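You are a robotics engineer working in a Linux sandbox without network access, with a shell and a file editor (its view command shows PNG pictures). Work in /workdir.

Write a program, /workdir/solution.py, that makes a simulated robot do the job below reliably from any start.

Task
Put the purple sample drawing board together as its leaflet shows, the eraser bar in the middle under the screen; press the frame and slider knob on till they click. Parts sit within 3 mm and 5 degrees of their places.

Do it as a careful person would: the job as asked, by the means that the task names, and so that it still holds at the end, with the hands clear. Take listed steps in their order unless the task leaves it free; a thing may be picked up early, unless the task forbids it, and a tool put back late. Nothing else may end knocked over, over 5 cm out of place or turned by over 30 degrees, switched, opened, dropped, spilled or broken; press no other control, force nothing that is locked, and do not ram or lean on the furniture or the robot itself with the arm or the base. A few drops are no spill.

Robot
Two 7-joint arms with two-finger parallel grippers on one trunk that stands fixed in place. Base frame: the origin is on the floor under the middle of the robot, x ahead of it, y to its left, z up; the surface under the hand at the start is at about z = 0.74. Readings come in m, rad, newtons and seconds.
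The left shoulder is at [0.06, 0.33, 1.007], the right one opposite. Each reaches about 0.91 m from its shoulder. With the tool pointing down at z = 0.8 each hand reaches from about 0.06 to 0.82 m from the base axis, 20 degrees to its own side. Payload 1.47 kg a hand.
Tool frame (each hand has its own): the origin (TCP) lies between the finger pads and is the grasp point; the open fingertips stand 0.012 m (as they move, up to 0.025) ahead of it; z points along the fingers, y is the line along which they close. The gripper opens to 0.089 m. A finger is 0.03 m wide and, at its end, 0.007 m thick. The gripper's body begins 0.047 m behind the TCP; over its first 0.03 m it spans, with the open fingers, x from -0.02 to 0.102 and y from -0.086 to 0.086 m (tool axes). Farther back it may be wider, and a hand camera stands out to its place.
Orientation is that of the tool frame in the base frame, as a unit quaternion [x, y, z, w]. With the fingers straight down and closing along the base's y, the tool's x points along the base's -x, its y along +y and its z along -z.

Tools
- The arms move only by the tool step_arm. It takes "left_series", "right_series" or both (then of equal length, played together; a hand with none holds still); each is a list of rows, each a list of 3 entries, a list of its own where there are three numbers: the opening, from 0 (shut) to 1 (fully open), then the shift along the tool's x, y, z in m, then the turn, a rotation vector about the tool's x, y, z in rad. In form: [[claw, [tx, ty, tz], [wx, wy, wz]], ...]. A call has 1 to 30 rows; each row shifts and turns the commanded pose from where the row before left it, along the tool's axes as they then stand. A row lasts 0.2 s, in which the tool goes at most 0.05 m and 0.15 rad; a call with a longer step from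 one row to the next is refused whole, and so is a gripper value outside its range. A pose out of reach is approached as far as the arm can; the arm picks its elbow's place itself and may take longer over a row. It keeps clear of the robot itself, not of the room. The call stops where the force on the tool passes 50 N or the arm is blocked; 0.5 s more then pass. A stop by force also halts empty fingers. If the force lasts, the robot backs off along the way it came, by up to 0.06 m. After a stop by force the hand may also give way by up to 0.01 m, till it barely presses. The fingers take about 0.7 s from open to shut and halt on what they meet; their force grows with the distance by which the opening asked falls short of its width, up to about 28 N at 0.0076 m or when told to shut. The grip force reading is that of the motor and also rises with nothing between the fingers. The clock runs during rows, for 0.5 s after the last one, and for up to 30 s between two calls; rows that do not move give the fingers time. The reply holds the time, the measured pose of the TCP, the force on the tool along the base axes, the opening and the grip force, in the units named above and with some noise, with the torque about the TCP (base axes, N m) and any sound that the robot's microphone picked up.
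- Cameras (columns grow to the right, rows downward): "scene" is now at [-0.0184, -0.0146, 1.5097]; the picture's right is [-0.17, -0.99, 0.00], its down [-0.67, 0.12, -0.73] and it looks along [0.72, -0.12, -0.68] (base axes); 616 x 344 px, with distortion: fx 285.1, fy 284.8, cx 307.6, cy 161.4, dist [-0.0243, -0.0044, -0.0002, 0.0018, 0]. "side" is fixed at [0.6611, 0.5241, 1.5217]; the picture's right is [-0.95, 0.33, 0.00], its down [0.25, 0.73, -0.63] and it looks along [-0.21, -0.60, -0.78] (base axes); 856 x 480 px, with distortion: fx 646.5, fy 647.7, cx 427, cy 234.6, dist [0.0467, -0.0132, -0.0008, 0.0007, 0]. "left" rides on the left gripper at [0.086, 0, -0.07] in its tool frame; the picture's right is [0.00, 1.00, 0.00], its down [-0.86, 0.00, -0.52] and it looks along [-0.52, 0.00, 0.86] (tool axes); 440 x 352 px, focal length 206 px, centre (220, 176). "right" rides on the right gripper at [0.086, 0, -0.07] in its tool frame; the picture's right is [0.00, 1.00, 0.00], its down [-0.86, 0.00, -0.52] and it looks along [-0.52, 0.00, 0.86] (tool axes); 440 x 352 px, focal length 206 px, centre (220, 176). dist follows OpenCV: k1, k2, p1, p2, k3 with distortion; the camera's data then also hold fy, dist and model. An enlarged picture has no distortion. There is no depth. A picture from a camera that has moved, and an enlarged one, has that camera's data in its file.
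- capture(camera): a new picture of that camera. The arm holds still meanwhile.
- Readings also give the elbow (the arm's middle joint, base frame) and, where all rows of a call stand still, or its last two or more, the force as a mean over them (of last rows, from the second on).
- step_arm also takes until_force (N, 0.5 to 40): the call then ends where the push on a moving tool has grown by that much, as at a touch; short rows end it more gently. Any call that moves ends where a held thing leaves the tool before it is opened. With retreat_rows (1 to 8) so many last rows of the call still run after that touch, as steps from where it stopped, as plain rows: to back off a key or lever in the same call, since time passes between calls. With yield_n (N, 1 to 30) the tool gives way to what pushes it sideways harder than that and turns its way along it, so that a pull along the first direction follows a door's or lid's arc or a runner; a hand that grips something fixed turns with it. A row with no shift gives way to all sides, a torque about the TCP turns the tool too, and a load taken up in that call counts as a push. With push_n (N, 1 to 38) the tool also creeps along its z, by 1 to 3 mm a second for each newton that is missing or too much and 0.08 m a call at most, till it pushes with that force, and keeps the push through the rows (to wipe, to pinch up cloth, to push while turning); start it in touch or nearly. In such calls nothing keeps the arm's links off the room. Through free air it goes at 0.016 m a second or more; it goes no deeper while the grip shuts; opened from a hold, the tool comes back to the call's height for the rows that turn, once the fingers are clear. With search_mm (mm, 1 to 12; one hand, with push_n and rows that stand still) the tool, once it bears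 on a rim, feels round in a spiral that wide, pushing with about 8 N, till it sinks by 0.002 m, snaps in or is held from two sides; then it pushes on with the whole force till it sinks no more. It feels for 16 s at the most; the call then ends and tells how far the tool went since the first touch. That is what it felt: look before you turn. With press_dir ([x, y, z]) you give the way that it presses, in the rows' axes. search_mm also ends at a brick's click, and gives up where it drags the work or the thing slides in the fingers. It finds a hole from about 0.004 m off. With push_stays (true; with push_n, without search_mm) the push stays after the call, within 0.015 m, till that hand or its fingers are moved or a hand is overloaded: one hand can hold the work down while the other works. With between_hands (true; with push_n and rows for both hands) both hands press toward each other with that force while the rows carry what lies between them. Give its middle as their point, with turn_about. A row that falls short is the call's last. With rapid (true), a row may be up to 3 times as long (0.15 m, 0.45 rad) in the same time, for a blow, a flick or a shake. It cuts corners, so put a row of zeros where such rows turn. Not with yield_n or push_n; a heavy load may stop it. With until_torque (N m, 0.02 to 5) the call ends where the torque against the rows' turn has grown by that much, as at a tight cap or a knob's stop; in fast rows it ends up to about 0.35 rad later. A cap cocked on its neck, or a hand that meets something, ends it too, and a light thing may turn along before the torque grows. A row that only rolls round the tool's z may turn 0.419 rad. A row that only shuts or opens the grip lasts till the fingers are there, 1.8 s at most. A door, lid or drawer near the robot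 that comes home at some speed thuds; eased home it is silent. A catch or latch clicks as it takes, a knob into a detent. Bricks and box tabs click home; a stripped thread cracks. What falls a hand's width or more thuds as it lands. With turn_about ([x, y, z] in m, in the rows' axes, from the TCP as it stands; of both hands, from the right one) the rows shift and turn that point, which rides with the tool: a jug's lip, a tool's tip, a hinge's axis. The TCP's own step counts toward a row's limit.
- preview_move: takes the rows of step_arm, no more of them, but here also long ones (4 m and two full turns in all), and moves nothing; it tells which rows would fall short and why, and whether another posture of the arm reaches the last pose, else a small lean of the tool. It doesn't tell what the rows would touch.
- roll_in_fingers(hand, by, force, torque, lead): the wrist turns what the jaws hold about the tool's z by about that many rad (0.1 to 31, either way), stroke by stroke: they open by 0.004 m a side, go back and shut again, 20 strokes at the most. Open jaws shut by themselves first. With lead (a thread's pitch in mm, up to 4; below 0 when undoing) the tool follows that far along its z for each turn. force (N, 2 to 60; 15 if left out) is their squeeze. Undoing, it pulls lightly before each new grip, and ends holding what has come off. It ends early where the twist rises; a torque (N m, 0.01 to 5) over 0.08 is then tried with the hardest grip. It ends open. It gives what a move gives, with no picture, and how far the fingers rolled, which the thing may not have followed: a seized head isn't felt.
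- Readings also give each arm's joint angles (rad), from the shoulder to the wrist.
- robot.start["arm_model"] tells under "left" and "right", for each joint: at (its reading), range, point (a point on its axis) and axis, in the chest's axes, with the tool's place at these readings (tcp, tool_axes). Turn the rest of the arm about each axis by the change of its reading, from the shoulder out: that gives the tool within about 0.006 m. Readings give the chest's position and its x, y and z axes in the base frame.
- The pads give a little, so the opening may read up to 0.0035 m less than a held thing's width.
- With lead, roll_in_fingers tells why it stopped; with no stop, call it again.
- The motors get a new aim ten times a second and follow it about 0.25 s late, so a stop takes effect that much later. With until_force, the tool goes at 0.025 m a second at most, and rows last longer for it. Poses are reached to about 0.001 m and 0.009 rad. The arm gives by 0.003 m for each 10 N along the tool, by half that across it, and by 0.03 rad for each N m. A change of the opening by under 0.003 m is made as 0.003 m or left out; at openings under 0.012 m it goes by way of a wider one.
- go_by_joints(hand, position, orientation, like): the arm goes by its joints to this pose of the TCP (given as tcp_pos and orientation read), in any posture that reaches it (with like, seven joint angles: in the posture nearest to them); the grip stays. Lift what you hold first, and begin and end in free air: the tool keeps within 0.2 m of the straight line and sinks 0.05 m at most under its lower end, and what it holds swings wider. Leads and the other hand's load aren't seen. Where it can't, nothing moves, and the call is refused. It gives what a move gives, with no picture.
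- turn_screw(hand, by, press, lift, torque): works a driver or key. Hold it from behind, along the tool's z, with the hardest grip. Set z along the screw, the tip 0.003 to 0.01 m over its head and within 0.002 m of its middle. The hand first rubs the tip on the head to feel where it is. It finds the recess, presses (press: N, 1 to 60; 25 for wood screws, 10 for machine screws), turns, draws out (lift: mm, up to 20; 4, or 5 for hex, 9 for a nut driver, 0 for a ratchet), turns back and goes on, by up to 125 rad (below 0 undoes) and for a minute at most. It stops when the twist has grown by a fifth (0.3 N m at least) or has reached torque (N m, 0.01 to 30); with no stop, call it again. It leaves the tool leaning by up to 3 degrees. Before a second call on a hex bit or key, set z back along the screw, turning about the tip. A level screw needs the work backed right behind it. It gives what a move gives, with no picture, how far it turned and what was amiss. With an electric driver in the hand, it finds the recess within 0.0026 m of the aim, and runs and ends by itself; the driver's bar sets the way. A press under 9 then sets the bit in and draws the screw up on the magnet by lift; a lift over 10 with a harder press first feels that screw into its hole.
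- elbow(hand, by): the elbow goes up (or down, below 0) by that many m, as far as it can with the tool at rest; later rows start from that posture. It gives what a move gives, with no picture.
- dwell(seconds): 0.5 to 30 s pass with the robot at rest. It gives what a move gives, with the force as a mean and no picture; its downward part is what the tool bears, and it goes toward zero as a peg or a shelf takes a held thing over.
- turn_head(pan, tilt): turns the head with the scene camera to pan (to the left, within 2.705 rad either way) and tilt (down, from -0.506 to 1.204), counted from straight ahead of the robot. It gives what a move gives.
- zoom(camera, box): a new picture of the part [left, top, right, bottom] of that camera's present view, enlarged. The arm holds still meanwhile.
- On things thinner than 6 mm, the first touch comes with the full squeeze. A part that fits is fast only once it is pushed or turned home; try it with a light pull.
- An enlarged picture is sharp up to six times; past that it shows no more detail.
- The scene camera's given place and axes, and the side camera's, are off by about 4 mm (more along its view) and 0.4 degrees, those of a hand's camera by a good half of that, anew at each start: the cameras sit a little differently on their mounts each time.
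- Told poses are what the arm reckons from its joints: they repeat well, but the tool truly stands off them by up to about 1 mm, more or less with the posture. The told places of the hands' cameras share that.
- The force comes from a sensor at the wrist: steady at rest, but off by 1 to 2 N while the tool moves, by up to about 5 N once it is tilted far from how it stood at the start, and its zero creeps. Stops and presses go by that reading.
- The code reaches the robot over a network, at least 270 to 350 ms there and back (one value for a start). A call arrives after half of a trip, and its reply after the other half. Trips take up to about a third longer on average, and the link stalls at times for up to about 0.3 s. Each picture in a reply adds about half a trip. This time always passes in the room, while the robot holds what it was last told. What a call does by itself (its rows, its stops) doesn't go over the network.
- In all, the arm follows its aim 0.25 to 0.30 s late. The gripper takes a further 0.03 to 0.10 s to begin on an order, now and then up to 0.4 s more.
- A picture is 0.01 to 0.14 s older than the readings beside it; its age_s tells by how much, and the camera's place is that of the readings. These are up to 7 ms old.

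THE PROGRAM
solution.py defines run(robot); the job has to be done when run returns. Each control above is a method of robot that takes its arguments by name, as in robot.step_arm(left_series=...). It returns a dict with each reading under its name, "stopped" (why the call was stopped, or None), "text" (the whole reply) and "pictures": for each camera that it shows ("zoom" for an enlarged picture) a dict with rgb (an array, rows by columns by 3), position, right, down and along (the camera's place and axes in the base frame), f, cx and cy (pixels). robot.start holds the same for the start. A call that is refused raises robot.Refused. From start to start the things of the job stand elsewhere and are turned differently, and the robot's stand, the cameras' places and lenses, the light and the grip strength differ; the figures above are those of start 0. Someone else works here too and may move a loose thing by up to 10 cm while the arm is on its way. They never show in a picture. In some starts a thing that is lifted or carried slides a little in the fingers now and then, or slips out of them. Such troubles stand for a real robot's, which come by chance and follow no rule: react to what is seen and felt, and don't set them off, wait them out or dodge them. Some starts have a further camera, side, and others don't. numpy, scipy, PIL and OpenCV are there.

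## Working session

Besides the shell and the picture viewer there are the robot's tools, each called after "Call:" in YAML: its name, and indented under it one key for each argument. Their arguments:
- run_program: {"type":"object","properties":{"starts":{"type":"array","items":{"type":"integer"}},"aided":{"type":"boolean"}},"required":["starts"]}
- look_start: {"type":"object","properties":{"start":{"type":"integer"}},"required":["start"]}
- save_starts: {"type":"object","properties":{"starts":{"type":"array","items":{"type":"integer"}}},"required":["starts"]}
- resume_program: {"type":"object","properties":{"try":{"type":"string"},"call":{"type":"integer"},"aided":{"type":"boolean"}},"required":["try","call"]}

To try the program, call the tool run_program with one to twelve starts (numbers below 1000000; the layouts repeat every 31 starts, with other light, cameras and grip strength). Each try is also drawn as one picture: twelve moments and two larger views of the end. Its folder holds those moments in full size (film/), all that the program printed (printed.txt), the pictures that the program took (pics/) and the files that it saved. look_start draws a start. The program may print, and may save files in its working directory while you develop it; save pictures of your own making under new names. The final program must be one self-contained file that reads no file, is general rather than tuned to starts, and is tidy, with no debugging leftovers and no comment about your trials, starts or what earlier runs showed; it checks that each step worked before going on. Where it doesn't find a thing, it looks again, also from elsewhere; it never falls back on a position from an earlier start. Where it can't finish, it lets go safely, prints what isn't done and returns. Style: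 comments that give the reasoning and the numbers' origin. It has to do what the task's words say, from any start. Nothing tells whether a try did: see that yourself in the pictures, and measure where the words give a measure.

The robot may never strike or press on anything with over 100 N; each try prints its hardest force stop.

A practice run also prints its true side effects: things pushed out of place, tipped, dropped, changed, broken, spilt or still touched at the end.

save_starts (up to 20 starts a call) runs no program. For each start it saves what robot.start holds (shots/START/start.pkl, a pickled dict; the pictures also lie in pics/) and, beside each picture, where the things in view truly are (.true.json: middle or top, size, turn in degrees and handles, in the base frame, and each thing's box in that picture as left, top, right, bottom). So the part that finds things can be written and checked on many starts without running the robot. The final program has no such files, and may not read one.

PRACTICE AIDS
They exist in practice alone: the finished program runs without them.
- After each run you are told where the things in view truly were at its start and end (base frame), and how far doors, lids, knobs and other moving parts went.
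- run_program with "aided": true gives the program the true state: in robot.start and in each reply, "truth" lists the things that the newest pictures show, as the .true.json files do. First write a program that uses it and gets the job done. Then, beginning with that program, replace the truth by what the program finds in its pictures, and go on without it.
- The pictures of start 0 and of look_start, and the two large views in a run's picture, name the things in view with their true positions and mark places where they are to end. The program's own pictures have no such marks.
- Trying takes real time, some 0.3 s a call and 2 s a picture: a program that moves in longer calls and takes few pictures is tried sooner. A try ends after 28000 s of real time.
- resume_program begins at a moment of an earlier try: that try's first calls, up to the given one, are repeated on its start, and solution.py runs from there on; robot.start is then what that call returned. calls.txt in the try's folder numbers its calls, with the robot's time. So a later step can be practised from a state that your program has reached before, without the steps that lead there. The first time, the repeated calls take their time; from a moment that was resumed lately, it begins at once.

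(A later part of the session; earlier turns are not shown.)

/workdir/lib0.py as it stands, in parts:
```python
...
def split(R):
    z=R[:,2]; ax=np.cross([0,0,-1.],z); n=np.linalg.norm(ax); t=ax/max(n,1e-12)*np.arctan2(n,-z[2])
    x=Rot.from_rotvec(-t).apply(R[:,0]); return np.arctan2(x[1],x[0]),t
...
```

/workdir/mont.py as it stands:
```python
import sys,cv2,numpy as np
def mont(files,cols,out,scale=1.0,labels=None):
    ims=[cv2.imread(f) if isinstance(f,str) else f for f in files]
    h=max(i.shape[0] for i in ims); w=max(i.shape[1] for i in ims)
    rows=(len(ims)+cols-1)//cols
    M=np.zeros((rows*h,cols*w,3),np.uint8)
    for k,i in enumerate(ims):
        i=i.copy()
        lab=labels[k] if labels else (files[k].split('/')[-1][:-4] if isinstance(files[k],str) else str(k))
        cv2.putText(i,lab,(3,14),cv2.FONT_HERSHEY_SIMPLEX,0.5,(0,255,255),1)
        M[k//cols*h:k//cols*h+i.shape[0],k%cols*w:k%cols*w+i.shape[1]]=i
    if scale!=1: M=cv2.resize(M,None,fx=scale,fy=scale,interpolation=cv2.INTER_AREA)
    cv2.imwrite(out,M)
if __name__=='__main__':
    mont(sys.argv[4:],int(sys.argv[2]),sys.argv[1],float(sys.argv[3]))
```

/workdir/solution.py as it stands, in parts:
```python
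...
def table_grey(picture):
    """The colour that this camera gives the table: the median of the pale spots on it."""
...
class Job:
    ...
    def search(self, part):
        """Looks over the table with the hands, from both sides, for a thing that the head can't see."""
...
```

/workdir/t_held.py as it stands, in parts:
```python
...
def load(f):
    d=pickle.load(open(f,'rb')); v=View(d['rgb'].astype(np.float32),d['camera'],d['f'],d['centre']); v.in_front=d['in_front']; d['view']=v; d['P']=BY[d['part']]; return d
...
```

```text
truly, at the end (base frame, m): drawing board case middle [0.551, -0.038, 0.75], turned -177.0 degrees; eraser bar middle [0.549, -0.025, 0.757], turned -176.0 degrees; screen panel middle [0.551, -0.046, 0.756], turned 3.0 degrees; round shape stamp middle [0.644, 0.004, 0.764], turned -3.0 degrees; square shape stamp middle [0.646, -0.031, 0.764], turned 3.0 degrees; triangle shape stamp middle [0.651, -0.063, 0.764], turned -57.0 degrees; drawing stylus middle [0.455, -0.042, 0.761], turned -87.0 degrees; screen frame middle [0.551, -0.046, 0.761], turned -177.0 degrees; slider knob middle [0.547, 0.014, 0.769], turned 173.0 degrees; pink birthday box left front ear middle [0.318, -0.603, 0.741], turned to -0.0 degrees (shut 90.0, open 0.0); pink birthday box left side middle [0.411, -0.603, 0.741], turned to -0.0 degrees (shut 90.0, open 0.0); ring case middle [0.44, -0.495, 0.753], turned -80.0 degrees; pink birthday box front wall middle [0.318, -0.71, 0.741], turned to -0.0 degrees (shut 90.0, open 0.0); pink birthday box wall top middle [0.289, -0.71, 0.741], turned to -0.0 degrees (shut 90.0, open 0.0); pink birthday box inner wall middle [0.261, -0.71, 0.741], turned to -0.0 degrees (shut 90.0, open 0.0); pink birthday box middle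 [0.411, -0.71, 0.741], turned -90.0 degrees
truly, parts that move: pink birthday box left front ear turns from 90 (shut) to 0 (open) degrees: -0 at the start, -0 to -0 on the way, -0 at the end; pink birthday box left side turns from 90 (shut) to 0 (open) degrees: -0 at the start, -0 to -0 on the way, -0 at the end; pink birthday box front wall turns from 90 (shut) to 0 (open) degrees: -0 at the start, -0 to -0 on the way, -0 at the end; pink birthday box wall top turns from 90 (shut) to 0 (open) degrees: -0 at the start, -0 to -0 on the way, -0 at the end; pink birthday box inner wall turns from 90 (shut) to 0 (open) degrees: -0 at the start, -0 to -0 on the way, -0 at the end
screen: stopped in row 6 (left hand): the held thing left the tool; the commanded pose is now the measured one
The drawing board is put together.

start 158: the program ran to its end; ended at 931 s after 583 calls; force stops 0; side effects: none; picture: runs/044_start158/film.png
truly, at the start (base frame, m): drawing board case middle [0.608, -0.008, 0.75], turned -97.0 degrees; eraser bar middle [0.606, 0.306, 0.758], turned -10.0 degrees; screen panel middle [0.707, 0.214, 0.76], turned -96.0 degrees; round shape stamp middle [0.737, 0.042, 0.751], turned -82.0 degrees; square shape stamp middle [0.748, -0.2, 0.751], turned -164.0 degrees; triangle shape stamp middle [0.724, -0.156, 0.751], turned 96.0 degrees; drawing stylus middle [0.547, 0.229, 0.761], turned -96.0 degrees; screen frame middle [0.627, -0.258, 0.748], turned -13.0 degrees; slider knob middle [0.754, -0.109, 0.747], turned -15.0 degrees; parts rest middle [0.637, 0.221, 0.75], turned -96.0 degrees; pink birthday box middle [0.41, -0.71, 0.741], turned -90.0 degrees; pink birthday box back wall middle [0.503, -0.71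, 0.741], turned to -0.0 degrees (shut 90.0, open 0.0); pink birthday box left side middle [0.41, -0.603, 0.741], turned to -0.0 degrees (shut 90.0, open 0.0); pink birthday box left back ear middle [0.502, -0.603, 0.741], turned to 0.0 degrees (shut 90.0, open 0.0); capital h sign letter middle [0.66, 0.37, 0.765], turned -82.0 degrees; capital a sign letter middle [0.575, 0.395, 0.765], turned 170.0 degrees
truly, at the end (base frame, m): drawing board case middle [0.607, -0.008, 0.75], turned -97.0 degrees; eraser bar middle [0.594, -0.008, 0.757], turned -97.0 degrees; screen panel middle [0.615, -0.01, 0.756], turned -97.0 degrees; round shape stamp middle [0.583, 0.091, 0.764], turned -134.0 degrees; square shape stamp middle [0.617, 0.087, 0.764], turned 173.0 degrees; triangle shape stamp middle [0.649, 0.08, 0.764], turned 143.0 degrees; drawing stylus middle [0.547, 0.229, 0.761], turned -96.0 degrees; screen frame middle [0.615, -0.009, 0.761], turned 83.0 degrees; slider knob middle [0.556, -0.003, 0.769], turned -40.0 degrees; pink birthday box left front ear middle [0.318, -0.603, 0.741], turned to -0.0 degrees (shut 90.0, open 0.0); pink birthday box left side middle [0.41, -0.603, 0.741], turned to -0.0 degrees (shut 90.0, open 0.0); ring case middle [0.44, -0.495, 0.753], turned -80.0 degrees; pink birthday box front wall middle [0.318, -0.71, 0.741], turned to -0.0 degrees (shut 90.0, open 0.0); pink birthday box wall top middle [0.289, -0.71, 0.741], turned to -0.0 degrees (shut 90.0, open 0.0); pink birthday box inner wall middle [0.261, -0.71, 0.741], turned to -0.0 degrees (shut 90.0, open 0.0); pink birthday box middle [0.41, -0.71, 0.741], turned -90.0 degrees
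truly, parts that move: pink birthday box back wall turns from 90 (shut) to 0 (open) degrees: -0 at the start, -0 to -0 on the way, -0 at the end; pink birthday box left side turns from 90 (shut) to 0 (open) degrees: -0 at the start, -0 to -0 on the way, -0 at the end; pink birthday box left back ear turns from 90 (shut) to 0 (open) degrees: 0 at the start, 0 to 0 on the way, 0 at the end; pink birthday box front wall turns from 90 (shut) to 0 (open) degrees: -0 at the start, -0 to -0 on the way, -0 at the end; pink birthday box left front ear turns from 90 (shut) to 0 (open) degrees: -0 at the start, -0 to -0 on the way, -0 at the end; pink birthday box lid turns from 90 (shut) to 0 (open) degrees: -0 at the start, -0 to -0 on the way, -0 at the end; pink birthday box wall top turns from 90 (shut) to 0 (open) degrees: -0 at the start, -0 to -0 on the way, -0 at the end; pink birthday box inner wall turns from 90 (shut) to 0 (open) degrees: -0 at the start, -0 to -0 on the way, -0 at the end
screen: stopped in row 8 (left hand): the held thing left the tool; the commanded pose is now the measured one
round stamp: it is no longer where it was
round stamp: it can't be made out clearly
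round stamp: it is not where it seemed to be
stylus: it is not where it seemed to be
stylus: it is not where it seemed to be
stylus: it is not where it seemed to be
stylus: it is not where it seemed to be
stylus: it is not where it seemed to be
stylus: it is not where it seemed to be
Not done: stylus.

start 159: the program ran to its end; ended at 690 s after 440 calls; force stops 0; side effects: none; picture: runs/044_start159/film.png
truly, at the start (base frame, m): drawing board case middle [0.497, -0.114, 0.75], turned -45.0 degrees; eraser bar middle [0.705, 0.0, 0.752], turned 1.0 degrees; screen panel middle [0.694, 0.167, 0.76], turned -82.0 degrees; round shape stamp middle [0.736, -0.112, 0.751], turned 84.0 degrees; square shape stamp middle [0.679, -0.113, 0.751], turned -8.0 degrees; triangle shape stamp middle [0.707, -0.19, 0.751], turned 10.0 degrees; drawing stylus middle [0.534, 0.143, 0.761], turned -82.0 degrees; screen frame middle [0.508, -0.418, 0.748], turned -102.0 degrees; slider knob middle [0.766, -0.035, 0.747], turned 6.0 degrees; capital a sign letter middle [0.575, 0.295, 0.765], turned 170.0 degrees; capital h sign letter middle [0.66, 0.27, 0.765], turned -82.0 degrees; parts rest middle [0.625, 0.157, 0.75], turned -82.0 degrees; capital b sign letter middle [0.645, 0.345, 0.765], turned -110.0 degrees; capital h sign letter middle [0.56, 0.38, 0.765], turned -78.0 degrees; capital p sign letter middle [0.73, 0.335, 0.765], turned -165.0 degrees; capital t sign letter middle [0.555, 0.47, 0.765], turned -125.0 degrees
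truly, at the end (base frame, m): drawing board case middle [0.496, -0.113, 0.75], turned -44.0 degrees; eraser bar middle [0.486, -0.122, 0.757], turned -44.0 degrees; screen panel middle [0.501, -0.107, 0.756], turned -44.0 degrees; round shape stamp middle [0.401, -0.071, 0.764], turned 40.0 degrees; square shape stamp middle [0.426, -0.046, 0.764], turned -45.0 degrees; triangle shape stamp middle [0.452, -0.019, 0.764], turned -44.0 degrees; drawing stylus middle [0.564, -0.18, 0.76], turned 46.0 degrees; screen frame middle [0.501, -0.107, 0.761], turned 136.0 degrees; slider knob middle [0.459, -0.15, 0.769], turned 34.0 degrees; ring case middle [0.44, -0.595, 0.753], turned -80.0 degrees; pink birthday box left front ear middle [0.318, -0.703, 0.741], turned to -0.0 degrees (shut 90.0, open 0.0); pink birthday box left side middle [0.411, -0.703, 0.741], turned to -0.0 degrees (shut 90.0, open 0.0); capital r sign letter middle [0.55, 0.57, 0.765], turned -30.0 degrees; pink birthday box left back ear middle [0.502, -0.703, 0.741], turned to 0.0 degrees (shut 90.0, open 0.0); capital t sign letter middle [0.555, 0.47, 0.765], turned -125.0 degrees; capital y sign letter middle [0.555, 0.67, 0.765], turned 10.0 degrees
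truly, parts that move: pink birthday box left front ear turns from 90 (shut) to 0 (open) degrees: -0 at the start, -0 to -0 on the way, -0 at the end; pink birthday box left side turns from 90 (shut) to 0 (open) degrees: -0 at the start, -0 to -0 on the way, -0 at the end; pink birthday box left back ear turns from 90 (shut) to 0 (open) degrees: 0 at the start, 0 to 0 on the way, 0 at the end; pink birthday box front wall turns from 90 (shut) to 0 (open) degrees: -0 at the start, -0 to -0 on the way, -0 at the end; pink birthday box wall top turns from 90 (shut) to 0 (open) degrees: -0 at the start, -0 to -0 on the way, -0 at the end; pink birthday box left lid wing turns from 90 (shut) to 0 (open) degrees: 0 at the start, 0 to 0 on the way, 0 at the end
The drawing board is put together.

start 160: the program ran to its end; ended at 811 s after 475 calls; force stops 0; side effects: none; picture: runs/044_start160/film.png
truly, at the start (base frame, m): drawing board case middle [0.607, -0.09, 0.75], turned -90.0 degrees; eraser bar middle [0.501, 0.004, 0.752], turned 178.0 degrees; screen panel middle [0.723, 0.167, 0.76], turned -87.0 degrees; round shape stamp middle [0.832, 0.189, 0.751], turned 44.0 degrees; square shape stamp middle [0.667, 0.063, 0.751], turned 113.0 degrees; triangle shape stamp middle [0.74, -0.073, 0.751], turned -102.0 degrees; drawing stylus middle [0.562, 0.159, 0.761], turned -87.0 degrees; screen frame middle [0.613, -0.359, 0.748], turned -55.0 degrees; slider knob middle [0.747, -0.228, 0.747], turned -78.0 degrees; capital a sign letter middle [0.575, 0.295, 0.765], turned 170.0 degrees; parts rest middle [0.653, 0.163, 0.75], turned -87.0 degrees; capital h sign letter middle [0.66, 0.27, 0.765], turned -82.0 degrees; capital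 h sign letter middle [0.56, 0.38, 0.765], turned -78.0 degrees; capital b sign letter middle [0.645, 0.345, 0.765], turned -110.0 degrees; capital p sign letter middle [0.73, 0.335, 0.765], turned -165.0 degrees; capital t sign letter middle [0.555, 0.47, 0.765], turned -125.0 degrees
truly, at the end (base frame, m): drawing board case middle [0.606, -0.089, 0.75], turned -90.0 degrees; eraser bar middle [0.592, -0.09, 0.757], turned -90.0 degrees; screen panel middle [0.614, -0.089, 0.756], turned -90.0 degrees; round shape stamp middle [0.57, 0.007, 0.764], turned -46.0 degrees; square shape stamp middle [0.605, 0.007, 0.764], turned 0.0 degrees; triangle shape stamp middle [0.643, 0.007, 0.764], turned -90.0 degrees; drawing stylus middle [0.605, -0.185, 0.76], turned 0.0 degrees; screen frame middle [0.614, -0.089, 0.761], turned 90.0 degrees; slider knob middle [0.553, -0.09, 0.769], turned -138.0 degrees; ring case middle [0.44, -0.595, 0.753], turned -80.0 degrees; pink birthday box left front ear middle [0.318, -0.703, 0.741], turned to -0.0 degrees (shut 90.0, open 0.0); pink birthday box left side middle [0.411, -0.703, 0.741], turned to -0.0 degrees (shut 90.0, open 0.0); capital r sign letter middle [0.55, 0.57, 0.765], turned -30.0 degrees; capital t sign letter middle [0.555, 0.47, 0.765], turned -125.0 degrees; pink birthday box left back ear middle [0.502, -0.703, 0.741], turned to 0.0 degrees (shut 90.0, open 0.0); capital y sign letter middle [0.555, 0.67, 0.765], turned 10.0 degrees
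truly, parts that move: pink birthday box left front ear turns from 90 (shut) to 0 (open) degrees: -0 at the start, -0 to -0 on the way, -0 at the end; pink birthday box left side turns from 90 (shut) to 0 (open) degrees: -0 at the start, -0 to -0 on the way, -0 at the end; pink birthday box left back ear turns from 90 (shut) to 0 (open) degrees: 0 at the start, 0 to 0 on the way, 0 at the end; pink birthday box front wall turns from 90 (shut) to 0 (open) degrees: -0 at the start, -0 to -0 on the way, -0 at the end; pink birthday box left lid wing turns from 90 (shut) to 0 (open) degrees: 0 at the start, 0 to 0 on the way, 0 at the end
screen: stopped in row 5 (left hand): the held thing left the tool; the commanded pose is now the measured one
The drawing board is put together.

start 161: the program ran to its end; ended at 684 s after 417 calls; force stops 0; side effects: none; picture: runs/044_start161/film.png
truly, at the start (base frame, m): drawing board case middle [0.607, 0.01, 0.75], turned -90.0 degrees; eraser bar middle [0.479, 0.169, 0.752], turned -20.0 degrees; screen panel middle [0.72, 0.23, 0.76], turned -90.0 degrees; round shape stamp middle [0.699, -0.175, 0.751], turned 175.0 degrees; square shape stamp middle [0.716, -0.046, 0.751], turned -144.0 degrees; triangle shape stamp middle [0.742, 0.014, 0.751], turned -29.0 degrees; drawing stylus middle [0.559, 0.23, 0.761], turned -90.0 degrees; screen frame middle [0.501, -0.234, 0.748], turned -93.0 degrees; slider knob middle [0.648, -0.308, 0.747], turned -160.0 degrees; ring case middle [0.44, -0.495, 0.753], turned -80.0 degrees; pink birthday box left back ear middle [0.502, -0.603, 0.741], turned to 0.0 degrees (shut 90.0, open 0.0); pink birthday box left lid wing middle [0.593, -0.614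, 0.741], turned to 0.0 degrees (shut 90.0, open 0.0); pink birthday box left side middle [0.411, -0.603, 0.741], turned to -0.0 degrees (shut 90.0, open 0.0); parts rest middle [0.65, 0.23, 0.75], turned -90.0 degrees
truly, at the end (base frame, m): drawing board case middle [0.607, 0.013, 0.75], turned -90.0 degrees; eraser bar middle [0.593, 0.012, 0.757], turned -90.0 degrees; screen panel middle [0.614, 0.013, 0.756], turned -90.0 degrees; round shape stamp middle [0.571, 0.109, 0.764], turned 100.0 degrees; square shape stamp middle [0.606, 0.109, 0.764], turned -180.0 degrees; triangle shape stamp middle [0.644, 0.109, 0.764], turned -90.0 degrees; drawing stylus middle [0.605, -0.083, 0.76], turned 0.0 degrees; screen frame middle [0.615, 0.013, 0.761], turned -90.0 degrees; slider knob middle [0.554, 0.012, 0.769], turned 128.0 degrees; pink birthday box left front ear middle [0.318, -0.603, 0.741], turned to -0.0 degrees (shut 90.0, open 0.0); pink birthday box left side middle [0.411, -0.603, 0.741], turned to -0.0 degrees (shut 90.0, open 0.0); ring case middle [0.44, -0.495, 0.753], turned -80.0 degrees; pink birthday box front wall middle [0.318, -0.71, 0.741], turned to -0.0 degrees (shut 90.0, open 0.0); pink birthday box wall top middle [0.289, -0.71, 0.741], turned to -0.0 degrees (shut 90.0, open 0.0); pink birthday box inner wall middle [0.261, -0.71, 0.741], turned to -0.0 degrees (shut 90.0, open 0.0); pink birthday box middle [0.411, -0.71, 0.741], turned -90.0 degrees
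truly, parts that move: pink birthday box left back ear turns from 90 (shut) to 0 (open) degrees: 0 at the start, 0 to 0 on the way, 0 at the end; pink birthday box left lid wing turns from 90 (shut) to 0 (open) degrees: 0 at the start, 0 to 0 on the way, 0 at the end; pink birthday box left side turns from 90 (shut) to 0 (open) degrees: -0 at the start, -0 to -0 on the way, -0 at the end; pink birthday box left front ear turns from 90 (shut) to 0 (open) degrees: -0 at the start, -0 to -0 on the way, -0 at the end; pink birthday box front wall turns from 90 (shut) to 0 (open) degrees: -0 at the start, -0 to -0 on the way, -0 at the end; pink birthday box wall top turns from 90 (shut) to 0 (open) degrees: -0 at the start, -0 to -0 on the way, -0 at the end; pink birthday box inner wall turns from 90 (shut) to 0 (open) degrees: -0 at the start, -0 to -0 on the way, -0 at the end
The drawing board is put together.

start 162: the program ran to its end; ended at 770 s after 486 calls; force stops 0; side effects: none; picture: runs/044_start162/film.png
truly, at the start (base frame, m): drawing board case middle [0.527, 0.036, 0.75], turned -169.0 degrees; eraser bar middle [0.379, 0.257, 0.752], turned 133.0 degrees; screen panel middle [0.605, 0.297, 0.76], turned -81.0 degrees; round shape stamp middle [0.714, -0.183, 0.751], turned 171.0 degrees; square shape stamp middle [0.731, 0.06, 0.751], turned 45.0 degrees; triangle shape stamp middle [0.726, -0.027, 0.751], turned 175.0 degrees; drawing stylus middle [0.446, 0.271, 0.761], turned -81.0 degrees; screen frame middle [0.576, -0.178, 0.748], turned -35.0 degrees; slider knob middle [0.755, -0.128, 0.747], turned -103.0 degrees; parts rest middle [0.536, 0.285, 0.75], turned -81.0 degrees; ring case middle [0.44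, -0.445, 0.753], turned -80.0 degrees; capital a sign letter middle [0.575, 0.445, 0.765], turned 170.0 degrees
truly, at the end (base frame, m): drawing board case middle [0.529, 0.036, 0.75], turned -169.0 degrees; eraser bar middle [0.527, 0.048, 0.757], turned -169.0 degrees; screen panel middle [0.531, 0.028, 0.756], turned 11.0 degrees; round shape stamp middle [0.617, 0.09, 0.764], turned 122.0 degrees; square shape stamp middle [0.623, 0.055, 0.764], turned 11.0 degrees; triangle shape stamp middle [0.63, 0.018, 0.764], turned -169.0 degrees; drawing stylus middle [0.436, 0.018, 0.76], turned -79.0 degrees; screen frame middle [0.531, 0.028, 0.761], turned 11.0 degrees; slider knob middle [0.519, 0.087, 0.769], turned 32.0 degrees; pink birthday box left front ear middle [0.318, -0.553, 0.741], turned to -0.0 degrees (shut 90.0, open 0.0); pink birthday box left side middle [0.41, -0.553, 0.741], turned to -0.0 degrees (shut 90.0, open 0.0); pink birthday box front wall middle [0.318, -0.66, 0.741], turned to -0.0 degrees (shut 90.0, open 0.0); pink birthday box wall top middle [0.289, -0.66, 0.741], turned to -0.0 degrees (shut 90.0, open 0.0); pink birthday box inner wall middle [0.261, -0.66, 0.741], turned to -0.0 degrees (shut 90.0, open 0.0); pink birthday box middle [0.41, -0.66, 0.741], turned -90.0 degrees; ring case middle [0.44, -0.445, 0.753], turned -80.0 degrees
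truly, parts that move: pink birthday box left front ear turns from 90 (shut) to 0 (open) degrees: -0 at the start, -0 to -0 on the way, -0 at the end; pink birthday box left side turns from 90 (shut) to 0 (open) degrees: -0 at the start, -0 to -0 on the way, -0 at the end; pink birthday box front wall turns from 90 (shut) to 0 (open) degrees: -0 at the start, -0 to -0 on the way, -0 at the end; pink birthday box wall top turns from 90 (shut) to 0 (open) degrees: -0 at the start, -0 to -0 on the way, -0 at the end; pink birthday box inner wall turns from 90 (shut) to 0 (open) degrees: -0 at the start, -0 to -0 on the way, -0 at the end; pink birthday box left back ear turns from 90 (shut) to 0 (open) degrees: 0 at the start, 0 to 0 on the way, 0 at the end; pink birthday box left lid wing turns from 90 (shut) to 0 (open) degrees: 0 at the start, 0 to 0 on the way, 0 at the end
The drawing board is put together.

start 163: the program ran to its end; ended at 746 s after 458 calls; force stops 0; side effects: none; picture: runs/044_start163/film.png
truly, at the start (base frame, m): drawing board case middle [0.494, -0.039, 0.75], turned 13.0 degrees; eraser bar middle [0.622, 0.208, 0.763], turned -7.0 degrees; screen panel middle [0.722, 0.166, 0.76], turned -84.0 degrees; round shape stamp middle [0.748, 0.039, 0.751], turned -72.0 degrees; square shape stamp middle [0.732, -0.05, 0.751], turned -92.0 degrees; triangle shape stamp middle [0.454, 0.092, 0.751], turned -161.0 degrees; drawing stylus middle [0.562, 0.15, 0.761], turned -84.0 degrees; screen frame middle [0.69, -0.295, 0.748], turned 23.0 degrees; slider knob middle [0.712, -0.099, 0.747], turned 130.0 degrees; parts rest middle [0.653, 0.159, 0.75], turned -84.0 degrees; capital a sign letter middle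 [0.575, 0.395, 0.765], turned 170.0 degrees; capital h sign letter middle [0.66, 0.37, 0.765], turned -82.0 degrees; capital h sign letter middle [0.56, 0.48, 0.765], turned -78.0 degrees; capital b sign letter middle [0.645, 0.445, 0.765], turned -110.0 degrees
truly, at the end (base frame, m): drawing board case middle [0.492, -0.039, 0.75], turned 13.0 degrees; eraser bar middle [0.495, -0.052, 0.757], turned 13.0 degrees; screen panel middle [0.491, -0.031, 0.756], turned 13.0 degrees; round shape stamp middle [0.407, -0.095, 0.764], turned -60.0 degrees; square shape stamp middle [0.399, -0.062, 0.764], turned -77.0 degrees; triangle shape stamp middle [0.389, -0.031, 0.764], turned 133.0 degrees; drawing stylus middle [0.586, -0.019, 0.76], turned 103.0 degrees; screen frame middle [0.49, -0.031, 0.761], turned 13.0 degrees; slider knob middle [0.504, -0.09, 0.769], turned -144.0 degrees; pink birthday box left front ear middle [0.318, -0.603, 0.741], turned to -0.0 degrees (shut 90.0, open 0.0); pink birthday box left side middle [0.41, -0.603, 0.741], turned to -0.0 degrees (shut 90.0, open 0.0); ring case middle [0.44, -0.495, 0.753], turned -80.0 degrees; pink birthday box front wall middle [0.318, -0.71, 0.741], turned to -0.0 degrees (shut 90.0, open 0.0); pink birthday box wall top middle [0.289, -0.71, 0.741], turned to -0.0 degrees (shut 90.0, open 0.0); pink birthday box inner wall middle [0.261, -0.71, 0.741], turned to -0.0 degrees (shut 90.0, open 0.0); pink birthday box middle [0.41, -0.71, 0.741], turned -90.0 degrees
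truly, parts that move: pink birthday box left front ear turns from 90 (shut) to 0 (open) degrees: -0 at the start, -0 to -0 on the way, -0 at the end; pink birthday box left side turns from 90 (shut) to 0 (open) degrees: -0 at the start, -0 to -0 on the way, -0 at the end; pink birthday box front wall turns from 90 (shut) to 0 (open) degrees: -0 at the start, -0 to -0 on the way, -0 at the end; pink birthday box wall top turns from 90 (shut) to 0 (open) degrees: -0 at the start, -0 to -0 on the way, -0 at the end; pink birthday box inner wall turns from 90 (shut) to 0 (open) degrees: -0 at the start, -0 to -0 on the way, -0 at the end; pink birthday box left back ear turns from 90 (shut) to 0 (open) degrees: 0 at the start, 0 to 0 on the way, 0 at the end; pink birthday box left lid wing turns from 90 (shut) to 0 (open) degrees: 0 at the start, 0 to 0 on the way, 0 at the end
screen: stopped in row 1 (left hand): the held thing left the tool; the commanded pose is now the measured one
The drawing board is put together.

start 164: the program ran to its end; ended at 718 s after 450 calls; force stops 0; side effects: none; picture: runs/044_start164/film.png
truly, at the start (base frame, m): drawing board case middle [0.523, -0.064, 0.75], turned 175.0 degrees; eraser bar middle [0.565, 0.249, 0.767], turned 171.0 degrees; screen panel middle [0.676, 0.197, 0.76], turned -97.0 degrees; round shape stamp middle [0.617, -0.18, 0.751], turned -10.0 degrees; square shape stamp middle [0.643, 0.084, 0.751], turned -157.0 degrees; triangle shape stamp middle [0.708, -0.068, 0.751], turned -24.0 degrees; drawing stylus middle [0.515, 0.216, 0.761], turned -97.0 degrees; screen frame middle [0.581, -0.337, 0.748], turned -60.0 degrees; slider knob middle [0.738, -0.135, 0.747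], turned -145.0 degrees; capital a sign letter middle [0.575, 0.345, 0.765], turned 170.0 degrees; parts rest middle [0.606, 0.205, 0.75], turned -97.0 degrees; capital h sign letter middle [0.56, 0.43, 0.765], turned -78.0 degrees; capital h sign letter middle [0.66, 0.32, 0.765], turned -82.0 degrees; capital b sign letter middle [0.645, 0.395, 0.765], turned -110.0 degrees; capital t sign letter middle [0.555, 0.52, 0.765], turned -125.0 degrees; capital p sign letter middle [0.73, 0.385, 0.765], turned -165.0 degrees
truly, at the end (base frame, m): drawing board case middle [0.527, -0.065, 0.75], turned 175.0 degrees; eraser bar middle [0.527, -0.053, 0.757], turned 175.0 degrees; screen panel middle [0.525, -0.073, 0.756], turned -5.0 degrees; round shape stamp middle [0.625, -0.038, 0.764], turned -105.0 degrees; square shape stamp middle [0.622, -0.073, 0.764], turned 175.0 degrees; triangle shape stamp middle [0.622, -0.105, 0.764], turned -65.0 degrees; drawing stylus middle [0.43, -0.056, 0.76], turned -95.0 degrees; screen frame middle [0.526, -0.073, 0.761], turned -5.0 degrees; slider knob middle [0.53, -0.014, 0.769], turned -75.0 degrees; ring case middle [0.44, -0.545, 0.753], turned -80.0 degrees; pink birthday box left front ear middle [0.318, -0.653, 0.741], turned to -0.0 degrees (shut 90.0, open 0.0); pink birthday box left side middle [0.411, -0.653, 0.741], turned to -0.0 degrees (shut 90.0, open 0.0); pink birthday box left back ear middle [0.502, -0.653, 0.741], turned to 0.0 degrees (shut 90.0, open 0.0); pink birthday box front wall middle [0.318, -0.76, 0.741], turned to -0.0 degrees (shut 90.0, open 0.0); pink birthday box wall top middle [0.289, -0.76, 0.741], turned to -0.0 degrees (shut 90.0, open 0.0); capital r sign letter middle [0.55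, 0.62, 0.765], turned -30.0 degrees
truly, parts that move: pink birthday box left front ear turns from 90 (shut) to 0 (open) degrees: -0 at the start, -0 to -0 on the way, -0 at the end; pink birthday box left side turns from 90 (shut) to 0 (open) degrees: -0 at the start, -0 to -0 on the way, -0 at the end; pink birthday box left back ear turns from 90 (shut) to 0 (open) degrees: 0 at the start, 0 to 0 on the way, 0 at the end; pink birthday box front wall turns from 90 (shut) to 0 (open) degrees: -0 at the start, -0 to -0 on the way, -0 at the end; pink birthday box wall top turns from 90 (shut) to 0 (open) degrees: -0 at the start, -0 to -0 on the way, -0 at the end; pink birthday box inner wall turns from 90 (shut) to 0 (open) degrees: -0 at the start, -0 to -0 on the way, -0 at the end; pink birthday box left lid wing turns from 90 (shut) to 0 (open) degrees: 0 at the start, 0 to 0 on the way, 0 at the end
The drawing board is put together.

start 165: the program ran to its end; ended at 687 s after 416 calls; force stops 0; side effects: none; picture: runs/044_start165/film.png
truly, at the start (base frame, m): drawing board case middle [0.589, -0.064, 0.75], turned -90.0 degrees; eraser bar middle [0.638, 0.144, 0.768], turned -13.0 degrees; screen panel middle [0.699, 0.149, 0.76], turned -98.0 degrees; round shape stamp middle [0.694, -0.041, 0.751], turned -117.0 degrees; square shape stamp middle [0.487, -0.078, 0.751], turned -94.0 degrees; triangle shape stamp middle [0.745, 0.005, 0.751], turned 142.0 degrees; drawing stylus middle [0.539, 0.171, 0.761], turned -98.0 degrees; screen frame middle [0.643, -0.323, 0.748], turned -56.0 degrees; slider knob middle [0.711, -0.127, 0.747], turned 1.0 degrees; capital a sign letter middle [0.575, 0.295, 0.765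], turned 170.0 degrees; capital h sign letter middle [0.56, 0.38, 0.765], turned -78.0 degrees; parts rest middle [0.63, 0.159, 0.75], turned -98.0 degrees; capital h sign letter middle [0.66, 0.27, 0.765], turned -82.0 degrees; capital b sign letter middle [0.645, 0.345, 0.765], turned -110.0 degrees; capital t sign letter middle [0.555, 0.47, 0.765], turned -125.0 degrees; capital p sign letter middle [0.73, 0.335, 0.765], turned -165.0 degrees
truly, at the end (base frame, m): drawing board case middle [0.587, -0.063, 0.75], turned -90.0 degrees; eraser bar middle [0.574, -0.065, 0.757], turned -90.0 degrees; screen panel middle [0.596, -0.063, 0.756], turned -90.0 degrees; round shape stamp middle [0.551, 0.033, 0.764], turned -132.0 degrees; square shape stamp middle [0.586, 0.033, 0.764], turned 180.0 degrees; triangle shape stamp middle [0.618, 0.029, 0.764], turned 150.0 degrees; drawing stylus middle [0.586, -0.158, 0.76], turned 0.0 degrees; screen frame middle [0.595, -0.063, 0.761], turned 90.0 degrees; slider knob middle [0.535, -0.065, 0.769], turned -15.0 degrees; ring case middle [0.44, -0.595, 0.753], turned -80.0 degrees; pink birthday box left front ear middle [0.318, -0.703, 0.741], turned to -0.0 degrees (shut 90.0, open 0.0); pink birthday box left side middle [0.411, -0.703, 0.741], turned to -0.0 degrees (shut 90.0, open 0.0); capital r sign letter middle [0.55, 0.57, 0.765], turned -30.0 degrees; capital t sign letter middle [0.555, 0.47, 0.765], turned -125.0 degrees; pink birthday box left back ear middle [0.502, -0.703, 0.741], turned to 0.0 degrees (shut 90.0, open 0.0); capital y sign letter middle [0.555, 0.67, 0.765], turned 10.0 degrees
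truly, parts that move: pink birthday box left front ear turns from 90 (shut) to 0 (open) degrees: -0 at the start, -0 to -0 on the way, -0 at the end; pink birthday box left side turns from 90 (shut) to 0 (open) degrees: -0 at the start, -0 to -0 on the way, -0 at the end; pink birthday box left back ear turns from 90 (shut) to 0 (open) degrees: 0 at the start, 0 to 0 on the way, 0 at the end; pink birthday box front wall turns from 90 (shut) to 0 (open) degrees: -0 at the start, -0 to -0 on the way, -0 at the end; pink birthday box wall top turns from 90 (shut) to 0 (open) degrees: -0 at the start, -0 to -0 on the way, -0 at the end; pink birthday box left lid wing turns from 90 (shut) to 0 (open) degrees: 0 at the start, 0 to 0 on the way, 0 at the end
The drawing board is put together.
```

```bash
cd /workdir && grep -n "turn_head" runs/044_start158/calls.txt; ls runs/044_start158/pics | grep png | tail -42 | tr '\n' ' '
```

```text
3:3 12.8 s turn_head
106:106 185.7 s turn_head
251:251 410.4 s turn_head
267:267 435.3 s turn_head
283:283 459.9 s turn_head
475:475 749.3 s turn_head
490:490 772.2 s turn_head
514:514 810.6 s turn_head
535:535 844.7 s turn_head
556:556 882.0 s turn_head
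522_zoom.png 525_scene.png 526_zoom.png 527_zoom.png 528_zoom.png 529_zoom.png 534_zoom.png 537_zoom.png 540_scene.png 541_zoom.png 542_zoom.png 543_zoom.png 544_zoom.png 549_zoom.png 556_zoom.png 560_zoom.png 564_scene.png 565_zoom.png 566_zoom.png 567_zoom.png 568_zoom.png 573_zoom.png 578_zoom.png 582_zoom.png 585_scene.png 586_zoom.png 587_zoom.png 588_zoom.png 589_zoom.png 594_zoom.png 599_zoom.png 602_zoom.png 606_scene.png 607_zoom.png 608_zoom.png 609_zoom.png 610_zoom.png 615_zoom.png 618_zoom.png 624_zoom.png 627_zoom.png 630_zoom.png 
```

View /workdir/runs/044_start158/film.png

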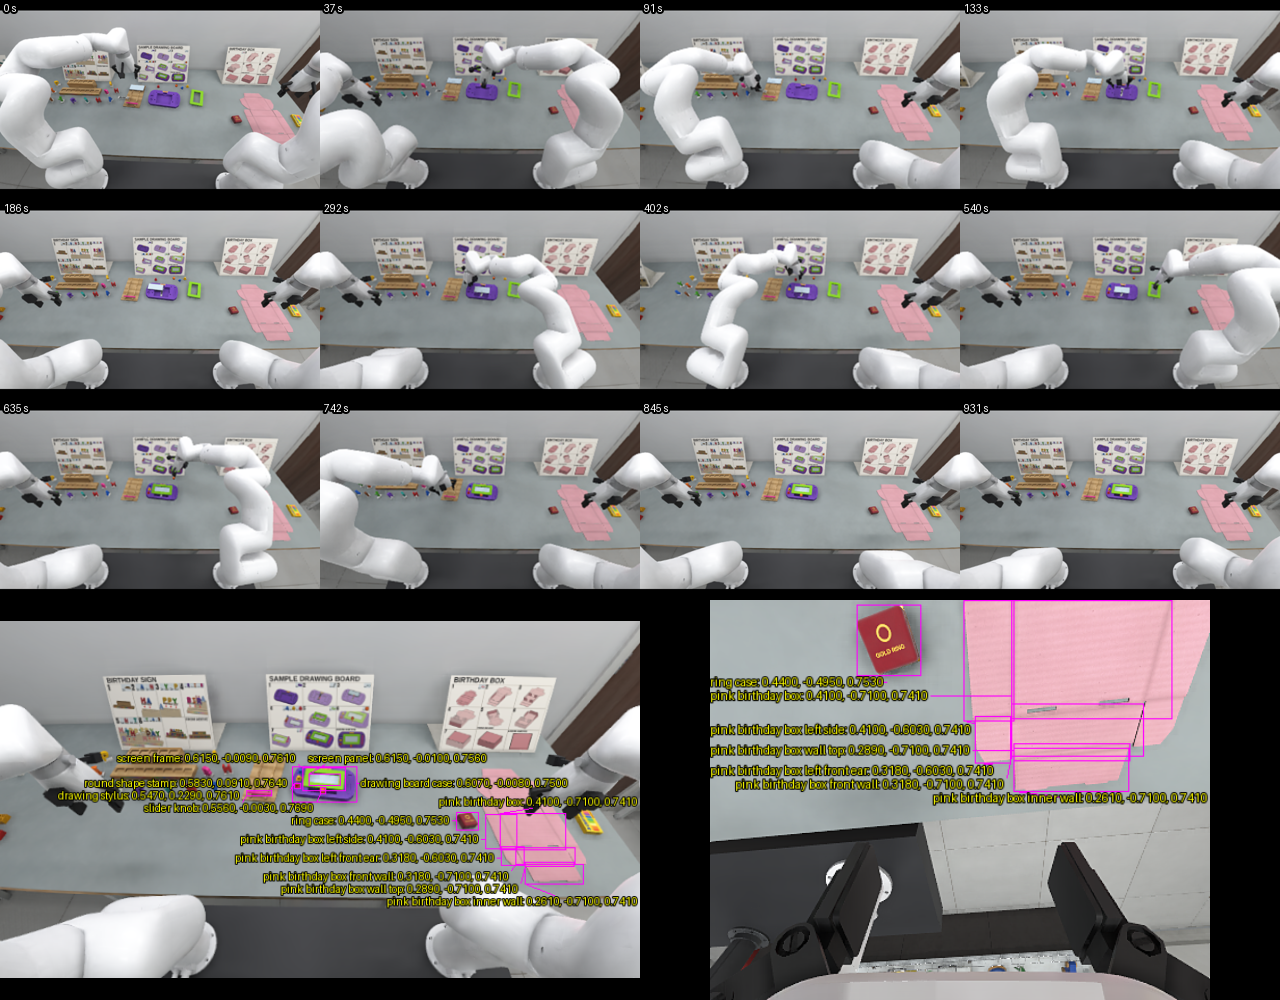

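```bash
cd /workdir && P=runs/044_start158/pics; ls $P | grep png | tail -46 | head -5; python3 mont.py tmp/m.png 4 0.85 $P/51[5-9]_zoom.png $P/522_zoom.png $P/534_zoom.png $P/537_zoom.png $P/549_zoom.png $P/556_zoom.png $P/560_zoom.png $P/573_zoom.png $P/578_zoom.png $P/582_zoom.png $P/627_zoom.png
```

```text
494_zoom.png
509_zoom.png
512_zoom.png
517_zoom.png
522_zoom.png
```

View /workdir/tmp/m.png

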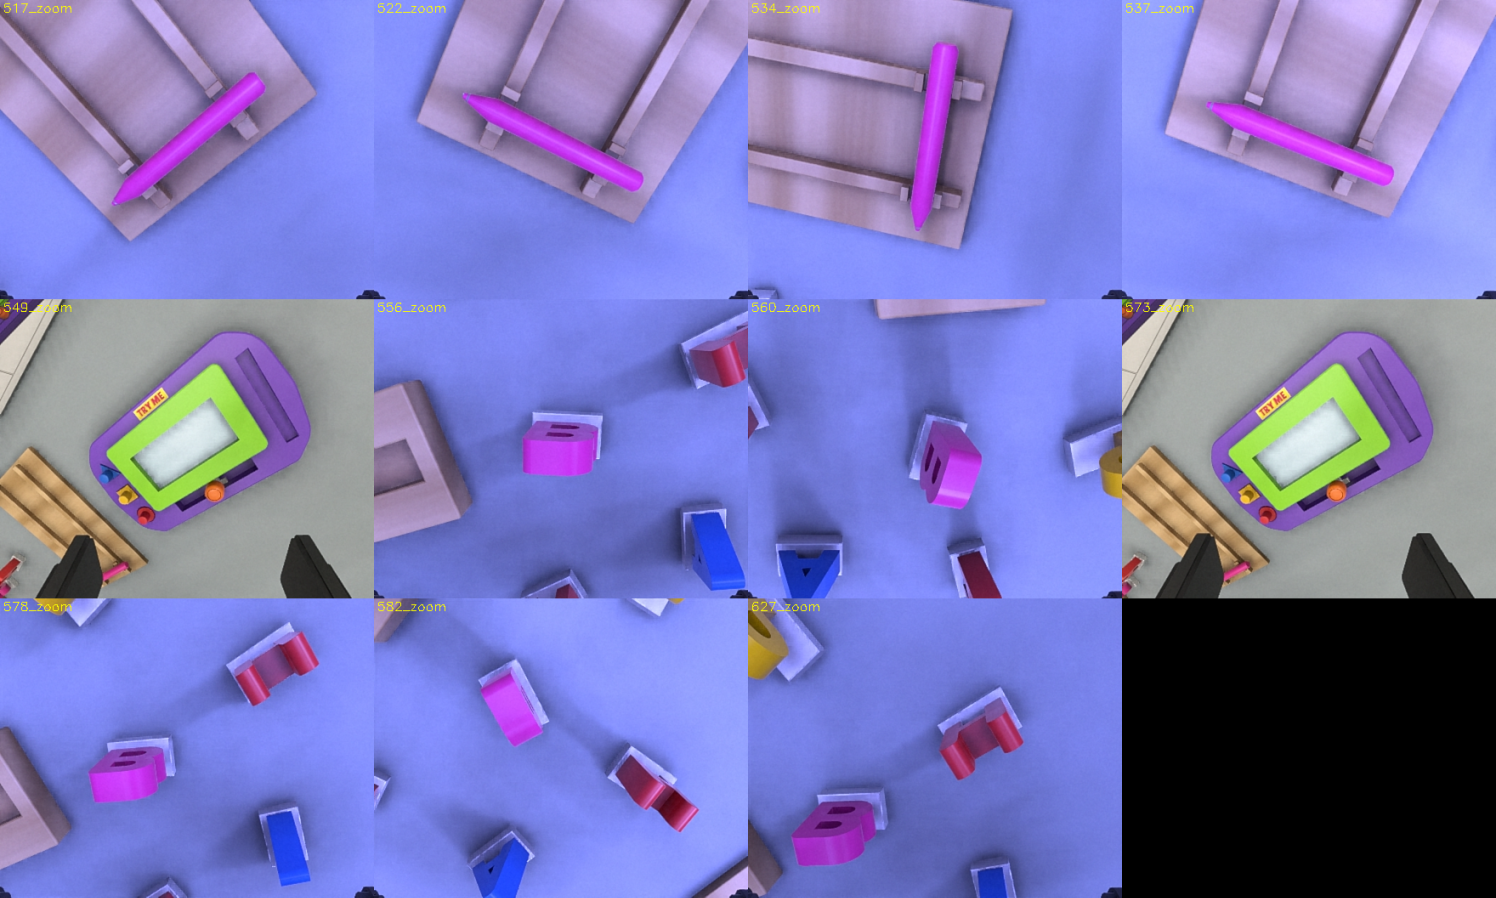

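```bash
cd /workdir && python3 - <<'E'
import glob,json,cv2,numpy as np
P='runs/044_start158/pics'
fs=sorted(glob.glob(P+'/*.png'))
print(open(fs[-1][:-3]+'json').read()[:600].replace('\n',''))
print([f.split('/')[-1] for f in fs[:8]])
for f in fs:
    j=json.load(open(f[:-3]+'json'))
    im=cv2.imread(f)[...,::-1]
    if j['position'][2]>1.3: continue
    print(f.split('/')[-1][:3],np.round(j['position'][1],2),np.median(im.reshape(-1,3),0).astype(int),end='; ')
E
```

```text
{"position": [0.6418, 0.4602, 0.9294], "right": [0.972, -0.1634, 0.169], "down": [-0.2255, -0.8509, 0.4744], "along": [0.0662, -0.4991, -0.864], "f": 479.1, "cx": 222.9, "cy": 251.1, "age_s": 0.023}
['000_left.png', '000_right.png', '000_scene.png', '000_side.png', '006_scene.png', '007_zoom.png', '008_zoom.png', '009_zoom.png']
000 0.22 [147 156 254]; 000 -0.67 [155 154 151]; 017 -0.06 [133 128 143]; 020 0.01 [133 128 140]; 024 0.05 [139 136 147]; 031 0.04 [133 136 254]; 035 -0.03 [146 150 255]; 038 -0.07 [136 138 254]; 042 0.26 [127 133 228]; 046 0.34 [131 139 233]; 049 0.31 [141 150 240]; 055 0.42 [118 126 217]; 072 -0.02 [ 72  55 202]; 078 -0.02 [ 69  52 194]; 097 0.01 [122  92 254]; 104 -0.06 [116  84 254]; 108 0.17 [130 136 237]; 111 0.25 [153 158 253]; 115 0.13 [123 126 204]; 141 -0.02 [126 135 253]; 144 0.06 [132 135 254]; 148 -0.04 [102 101 223]; 159 -0.1 [105  78 238]; 163 -0.1 [ 96  70 231]; 174 -0.06 [119 102 254]; 178 0.0 [133 108 254]; 186 -0.11 [157 160 157]; 189 -0.19 [126 128 126]; 192 -0.17 [117 120 120]; 203 0.12 [116  99 129]; 207 0.12 [108  92 122]; 216 0.06 [133 129 147]; 220 0.13 [140 132 158]; 223 -0.15 [164 167 163]; 226 -0.23 [138 141 136]; 229 -0.18 [104 105 100]; 243 0.08 [106  82 119]; 248 0.08 [107  82 122]; 259 0.08 [110  84 124]; 268 0.07 [129 107 144]; 271 0.14 [135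 122 150]; 274 0.07 [147 149 147]; 278 0.0 [148 150 148]; 286 0.01 [115 120 214]; 299 -0.02 [134 145 254]; 302 0.06 [133 142 252]; 315 -0.0 [128 138 247]; 319 0.11 [125 135 242]; 333 -0.01 [131 141 251]; 336 0.07 [140 149 253]; 341 0.01 [106 110 198]; 352 0.03 [101  77 216]; 356 0.03 [107  81 230]; 370 0.04 [130 122 254]; 374 0.12 [124 127 252]; 380 -0.21 [147 154 143]; 384 -0.29 [148 154 144]; 388 -0.31 [139 148 125]; 399 0.07 [121 136 124]; 403 0.07 [125 142 130]; 418 0.04 [137 143 140]; 421 -0.03 [142 146 146]; 441 -0.03 [147 152 151]; 444 0.04 [145 151 149]; 448 -0.06 [129 131 128]; 451 -0.14 [136 137 134]; 454 -0.03 [144 197 115]; 457 0.04 [133 150 126]; 461 -0.09 [102  96  94]; 472 -0.01 [131 139 108]; 476 -0.01 [128 137  92]; 491 -0.02 [143 146 140]; 494 0.04 [134 136 133]; 509 -0.02 [136 139 133]; 512 0.05 [136 138 135]; 517 0.18 [134 137 233]; 522 0.26 [134 137 230]; 534 0.16 [133 136 227]; 537 0.26 [148 151 251]; 549 -0.11 [156 159 157]; 556 0.42 [112 118 210]; 560 0.51 [120 129 230]; 573 -0.11 [159 162 160]; 578 0.38 [121 129 230]; 582 0.46 [130 139 249]; 594 -0.11 [139 142 140]; 599 0.39 [116 123 217]; 602 0.5 [117 125 219]; 615 -0.1 [155 159 156]; 618 0.07 [129 132 130]; 624 0.11 [123 129 224]; 627 0.36 [113 121 216]; 630 0.46 [120 128 230]; 
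```

```bash
cd /workdir && cat > t_grey.py <<'E'
import glob,json,cv2,numpy as np,re
import solution as S
def load(f):
    j=json.load(open(f[:-3]+'json')); j['rgb']=cv2.imread(f)[...,::-1].copy(); return j
def firsts():
    seen={}
    for f in sorted(glob.glob('runs/*/pics/000_left.png'))+sorted(glob.glob('shots/*/pics/*left.png')):
        m=re.search(r'(?:start|shots/)(\d+)',f); seen.setdefault(int(m[1]),f)
    return seen
if __name__=='__main__':
    rows=[]
    for n,f in firsts().items():
        for side in ('left','right','scene'):
            p=load(f.replace('left',side))
            g=S.table_grey(p); med=np.median(p['rgb'].reshape(-1,3),0)
            rows.append((1-g.min()/g.max(),n,side,g.round(),med,1-med.min()/med.max(),f))
    print(len(rows))
    for r in sorted(rows,key=lambda r:-r[0])[:10]: print(r[1:5],round(r[0],2))
    print()
    top=sorted(rows,key=lambda r:-r[5])[:12]
    for r in top: print(r[1:5],round(r[5],2))
    open('tmp/list.txt','w').write(' '.join(r[6].replace('left',r[2]) for r in top))
E
python3 t_grey.py && python3 mont.py tmp/m.png 4 0.8 $(cat tmp/list.txt)
```

```text
324
(15, 'left', array([181., 152., 133.], dtype=float32), array([185., 153., 133.])) 0.27
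(158, 'left', array([188., 167., 224.], dtype=float32), array([147., 156., 254.])) 0.26
(23, 'scene', array([112., 129., 139.], dtype=float32), array([121., 136., 147.])) 0.19
(24, 'scene', array([133., 123., 108.], dtype=float32), array([143., 127., 111.])) 0.19
(146, 'scene', array([132., 154., 162.], dtype=float32), array([138., 158., 167.])) 0.19
(148, 'scene', array([122., 136., 149.], dtype=float32), array([132., 142., 155.])) 0.18
(4, 'right', array([144., 166., 174.], dtype=float32), array([147., 169., 179.])) 0.18
(28, 'scene', array([143., 165., 173.], dtype=float32), array([147., 167., 176.])) 0.17
(22, 'left', array([134., 153., 161.], dtype=float32), array([130., 149., 158.])) 0.17
(22, 'scene', array([136., 155., 164.], dtype=float32), array([148., 160., 170.])) 0.17

(158, 'left', array([188., 167., 224.], dtype=float32), array([147., 156., 254.])) 0.42
(15, 'left', array([181., 152., 133.], dtype=float32), array([185., 153., 133.])) 0.28
(24, 'scene', array([133., 123., 108.], dtype=float32), array([143., 127., 111.])) 0.22
(4, 'right', array([144., 166., 174.], dtype=float32), array([147., 169., 179.])) 0.18
(22, 'left', array([134., 153., 161.], dtype=float32), array([130., 149., 158.])) 0.18
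(23, 'scene', array([112., 129., 139.], dtype=float32), array([121., 136., 147.])) 0.18
(146, 'scene', array([132., 154., 162.], dtype=float32), array([138., 158., 167.])) 0.17
(28, 'scene', array([143., 165., 173.], dtype=float32), array([147., 167., 176.])) 0.16
(49, 'left', array([154., 171., 184.], dtype=float32), array([152., 168., 181.])) 0.16
(165, 'scene', array([120., 134., 144.], dtype=float32), array([126., 139., 150.])) 0.16
(103, 'right', array([164., 184., 194.], dtype=float32), array([161., 180., 191.])) 0.16
(143, 'right', array([154., 178., 182.], dtype=float32), array([152., 175., 180.])) 0.16
```

```bash
cd /workdir && python3 - <<'E'
import cv2,numpy as np
from t_grey import *
F=firsts()
ims=[]
for n in (158,15,127,3,22,49):
    if n in F:
        im=cv2.imread(F[n]); cv2.putText(im,str(n),(5,20),0,0.7,(0,255,255),2); ims.append(im)
while len(ims)<6: ims.append(ims[0]*0)
cv2.imwrite('tmp/m.png',np.vstack([np.hstack(ims[:3]),np.hstack(ims[3:])]))
E
```

```text
(no output)
```

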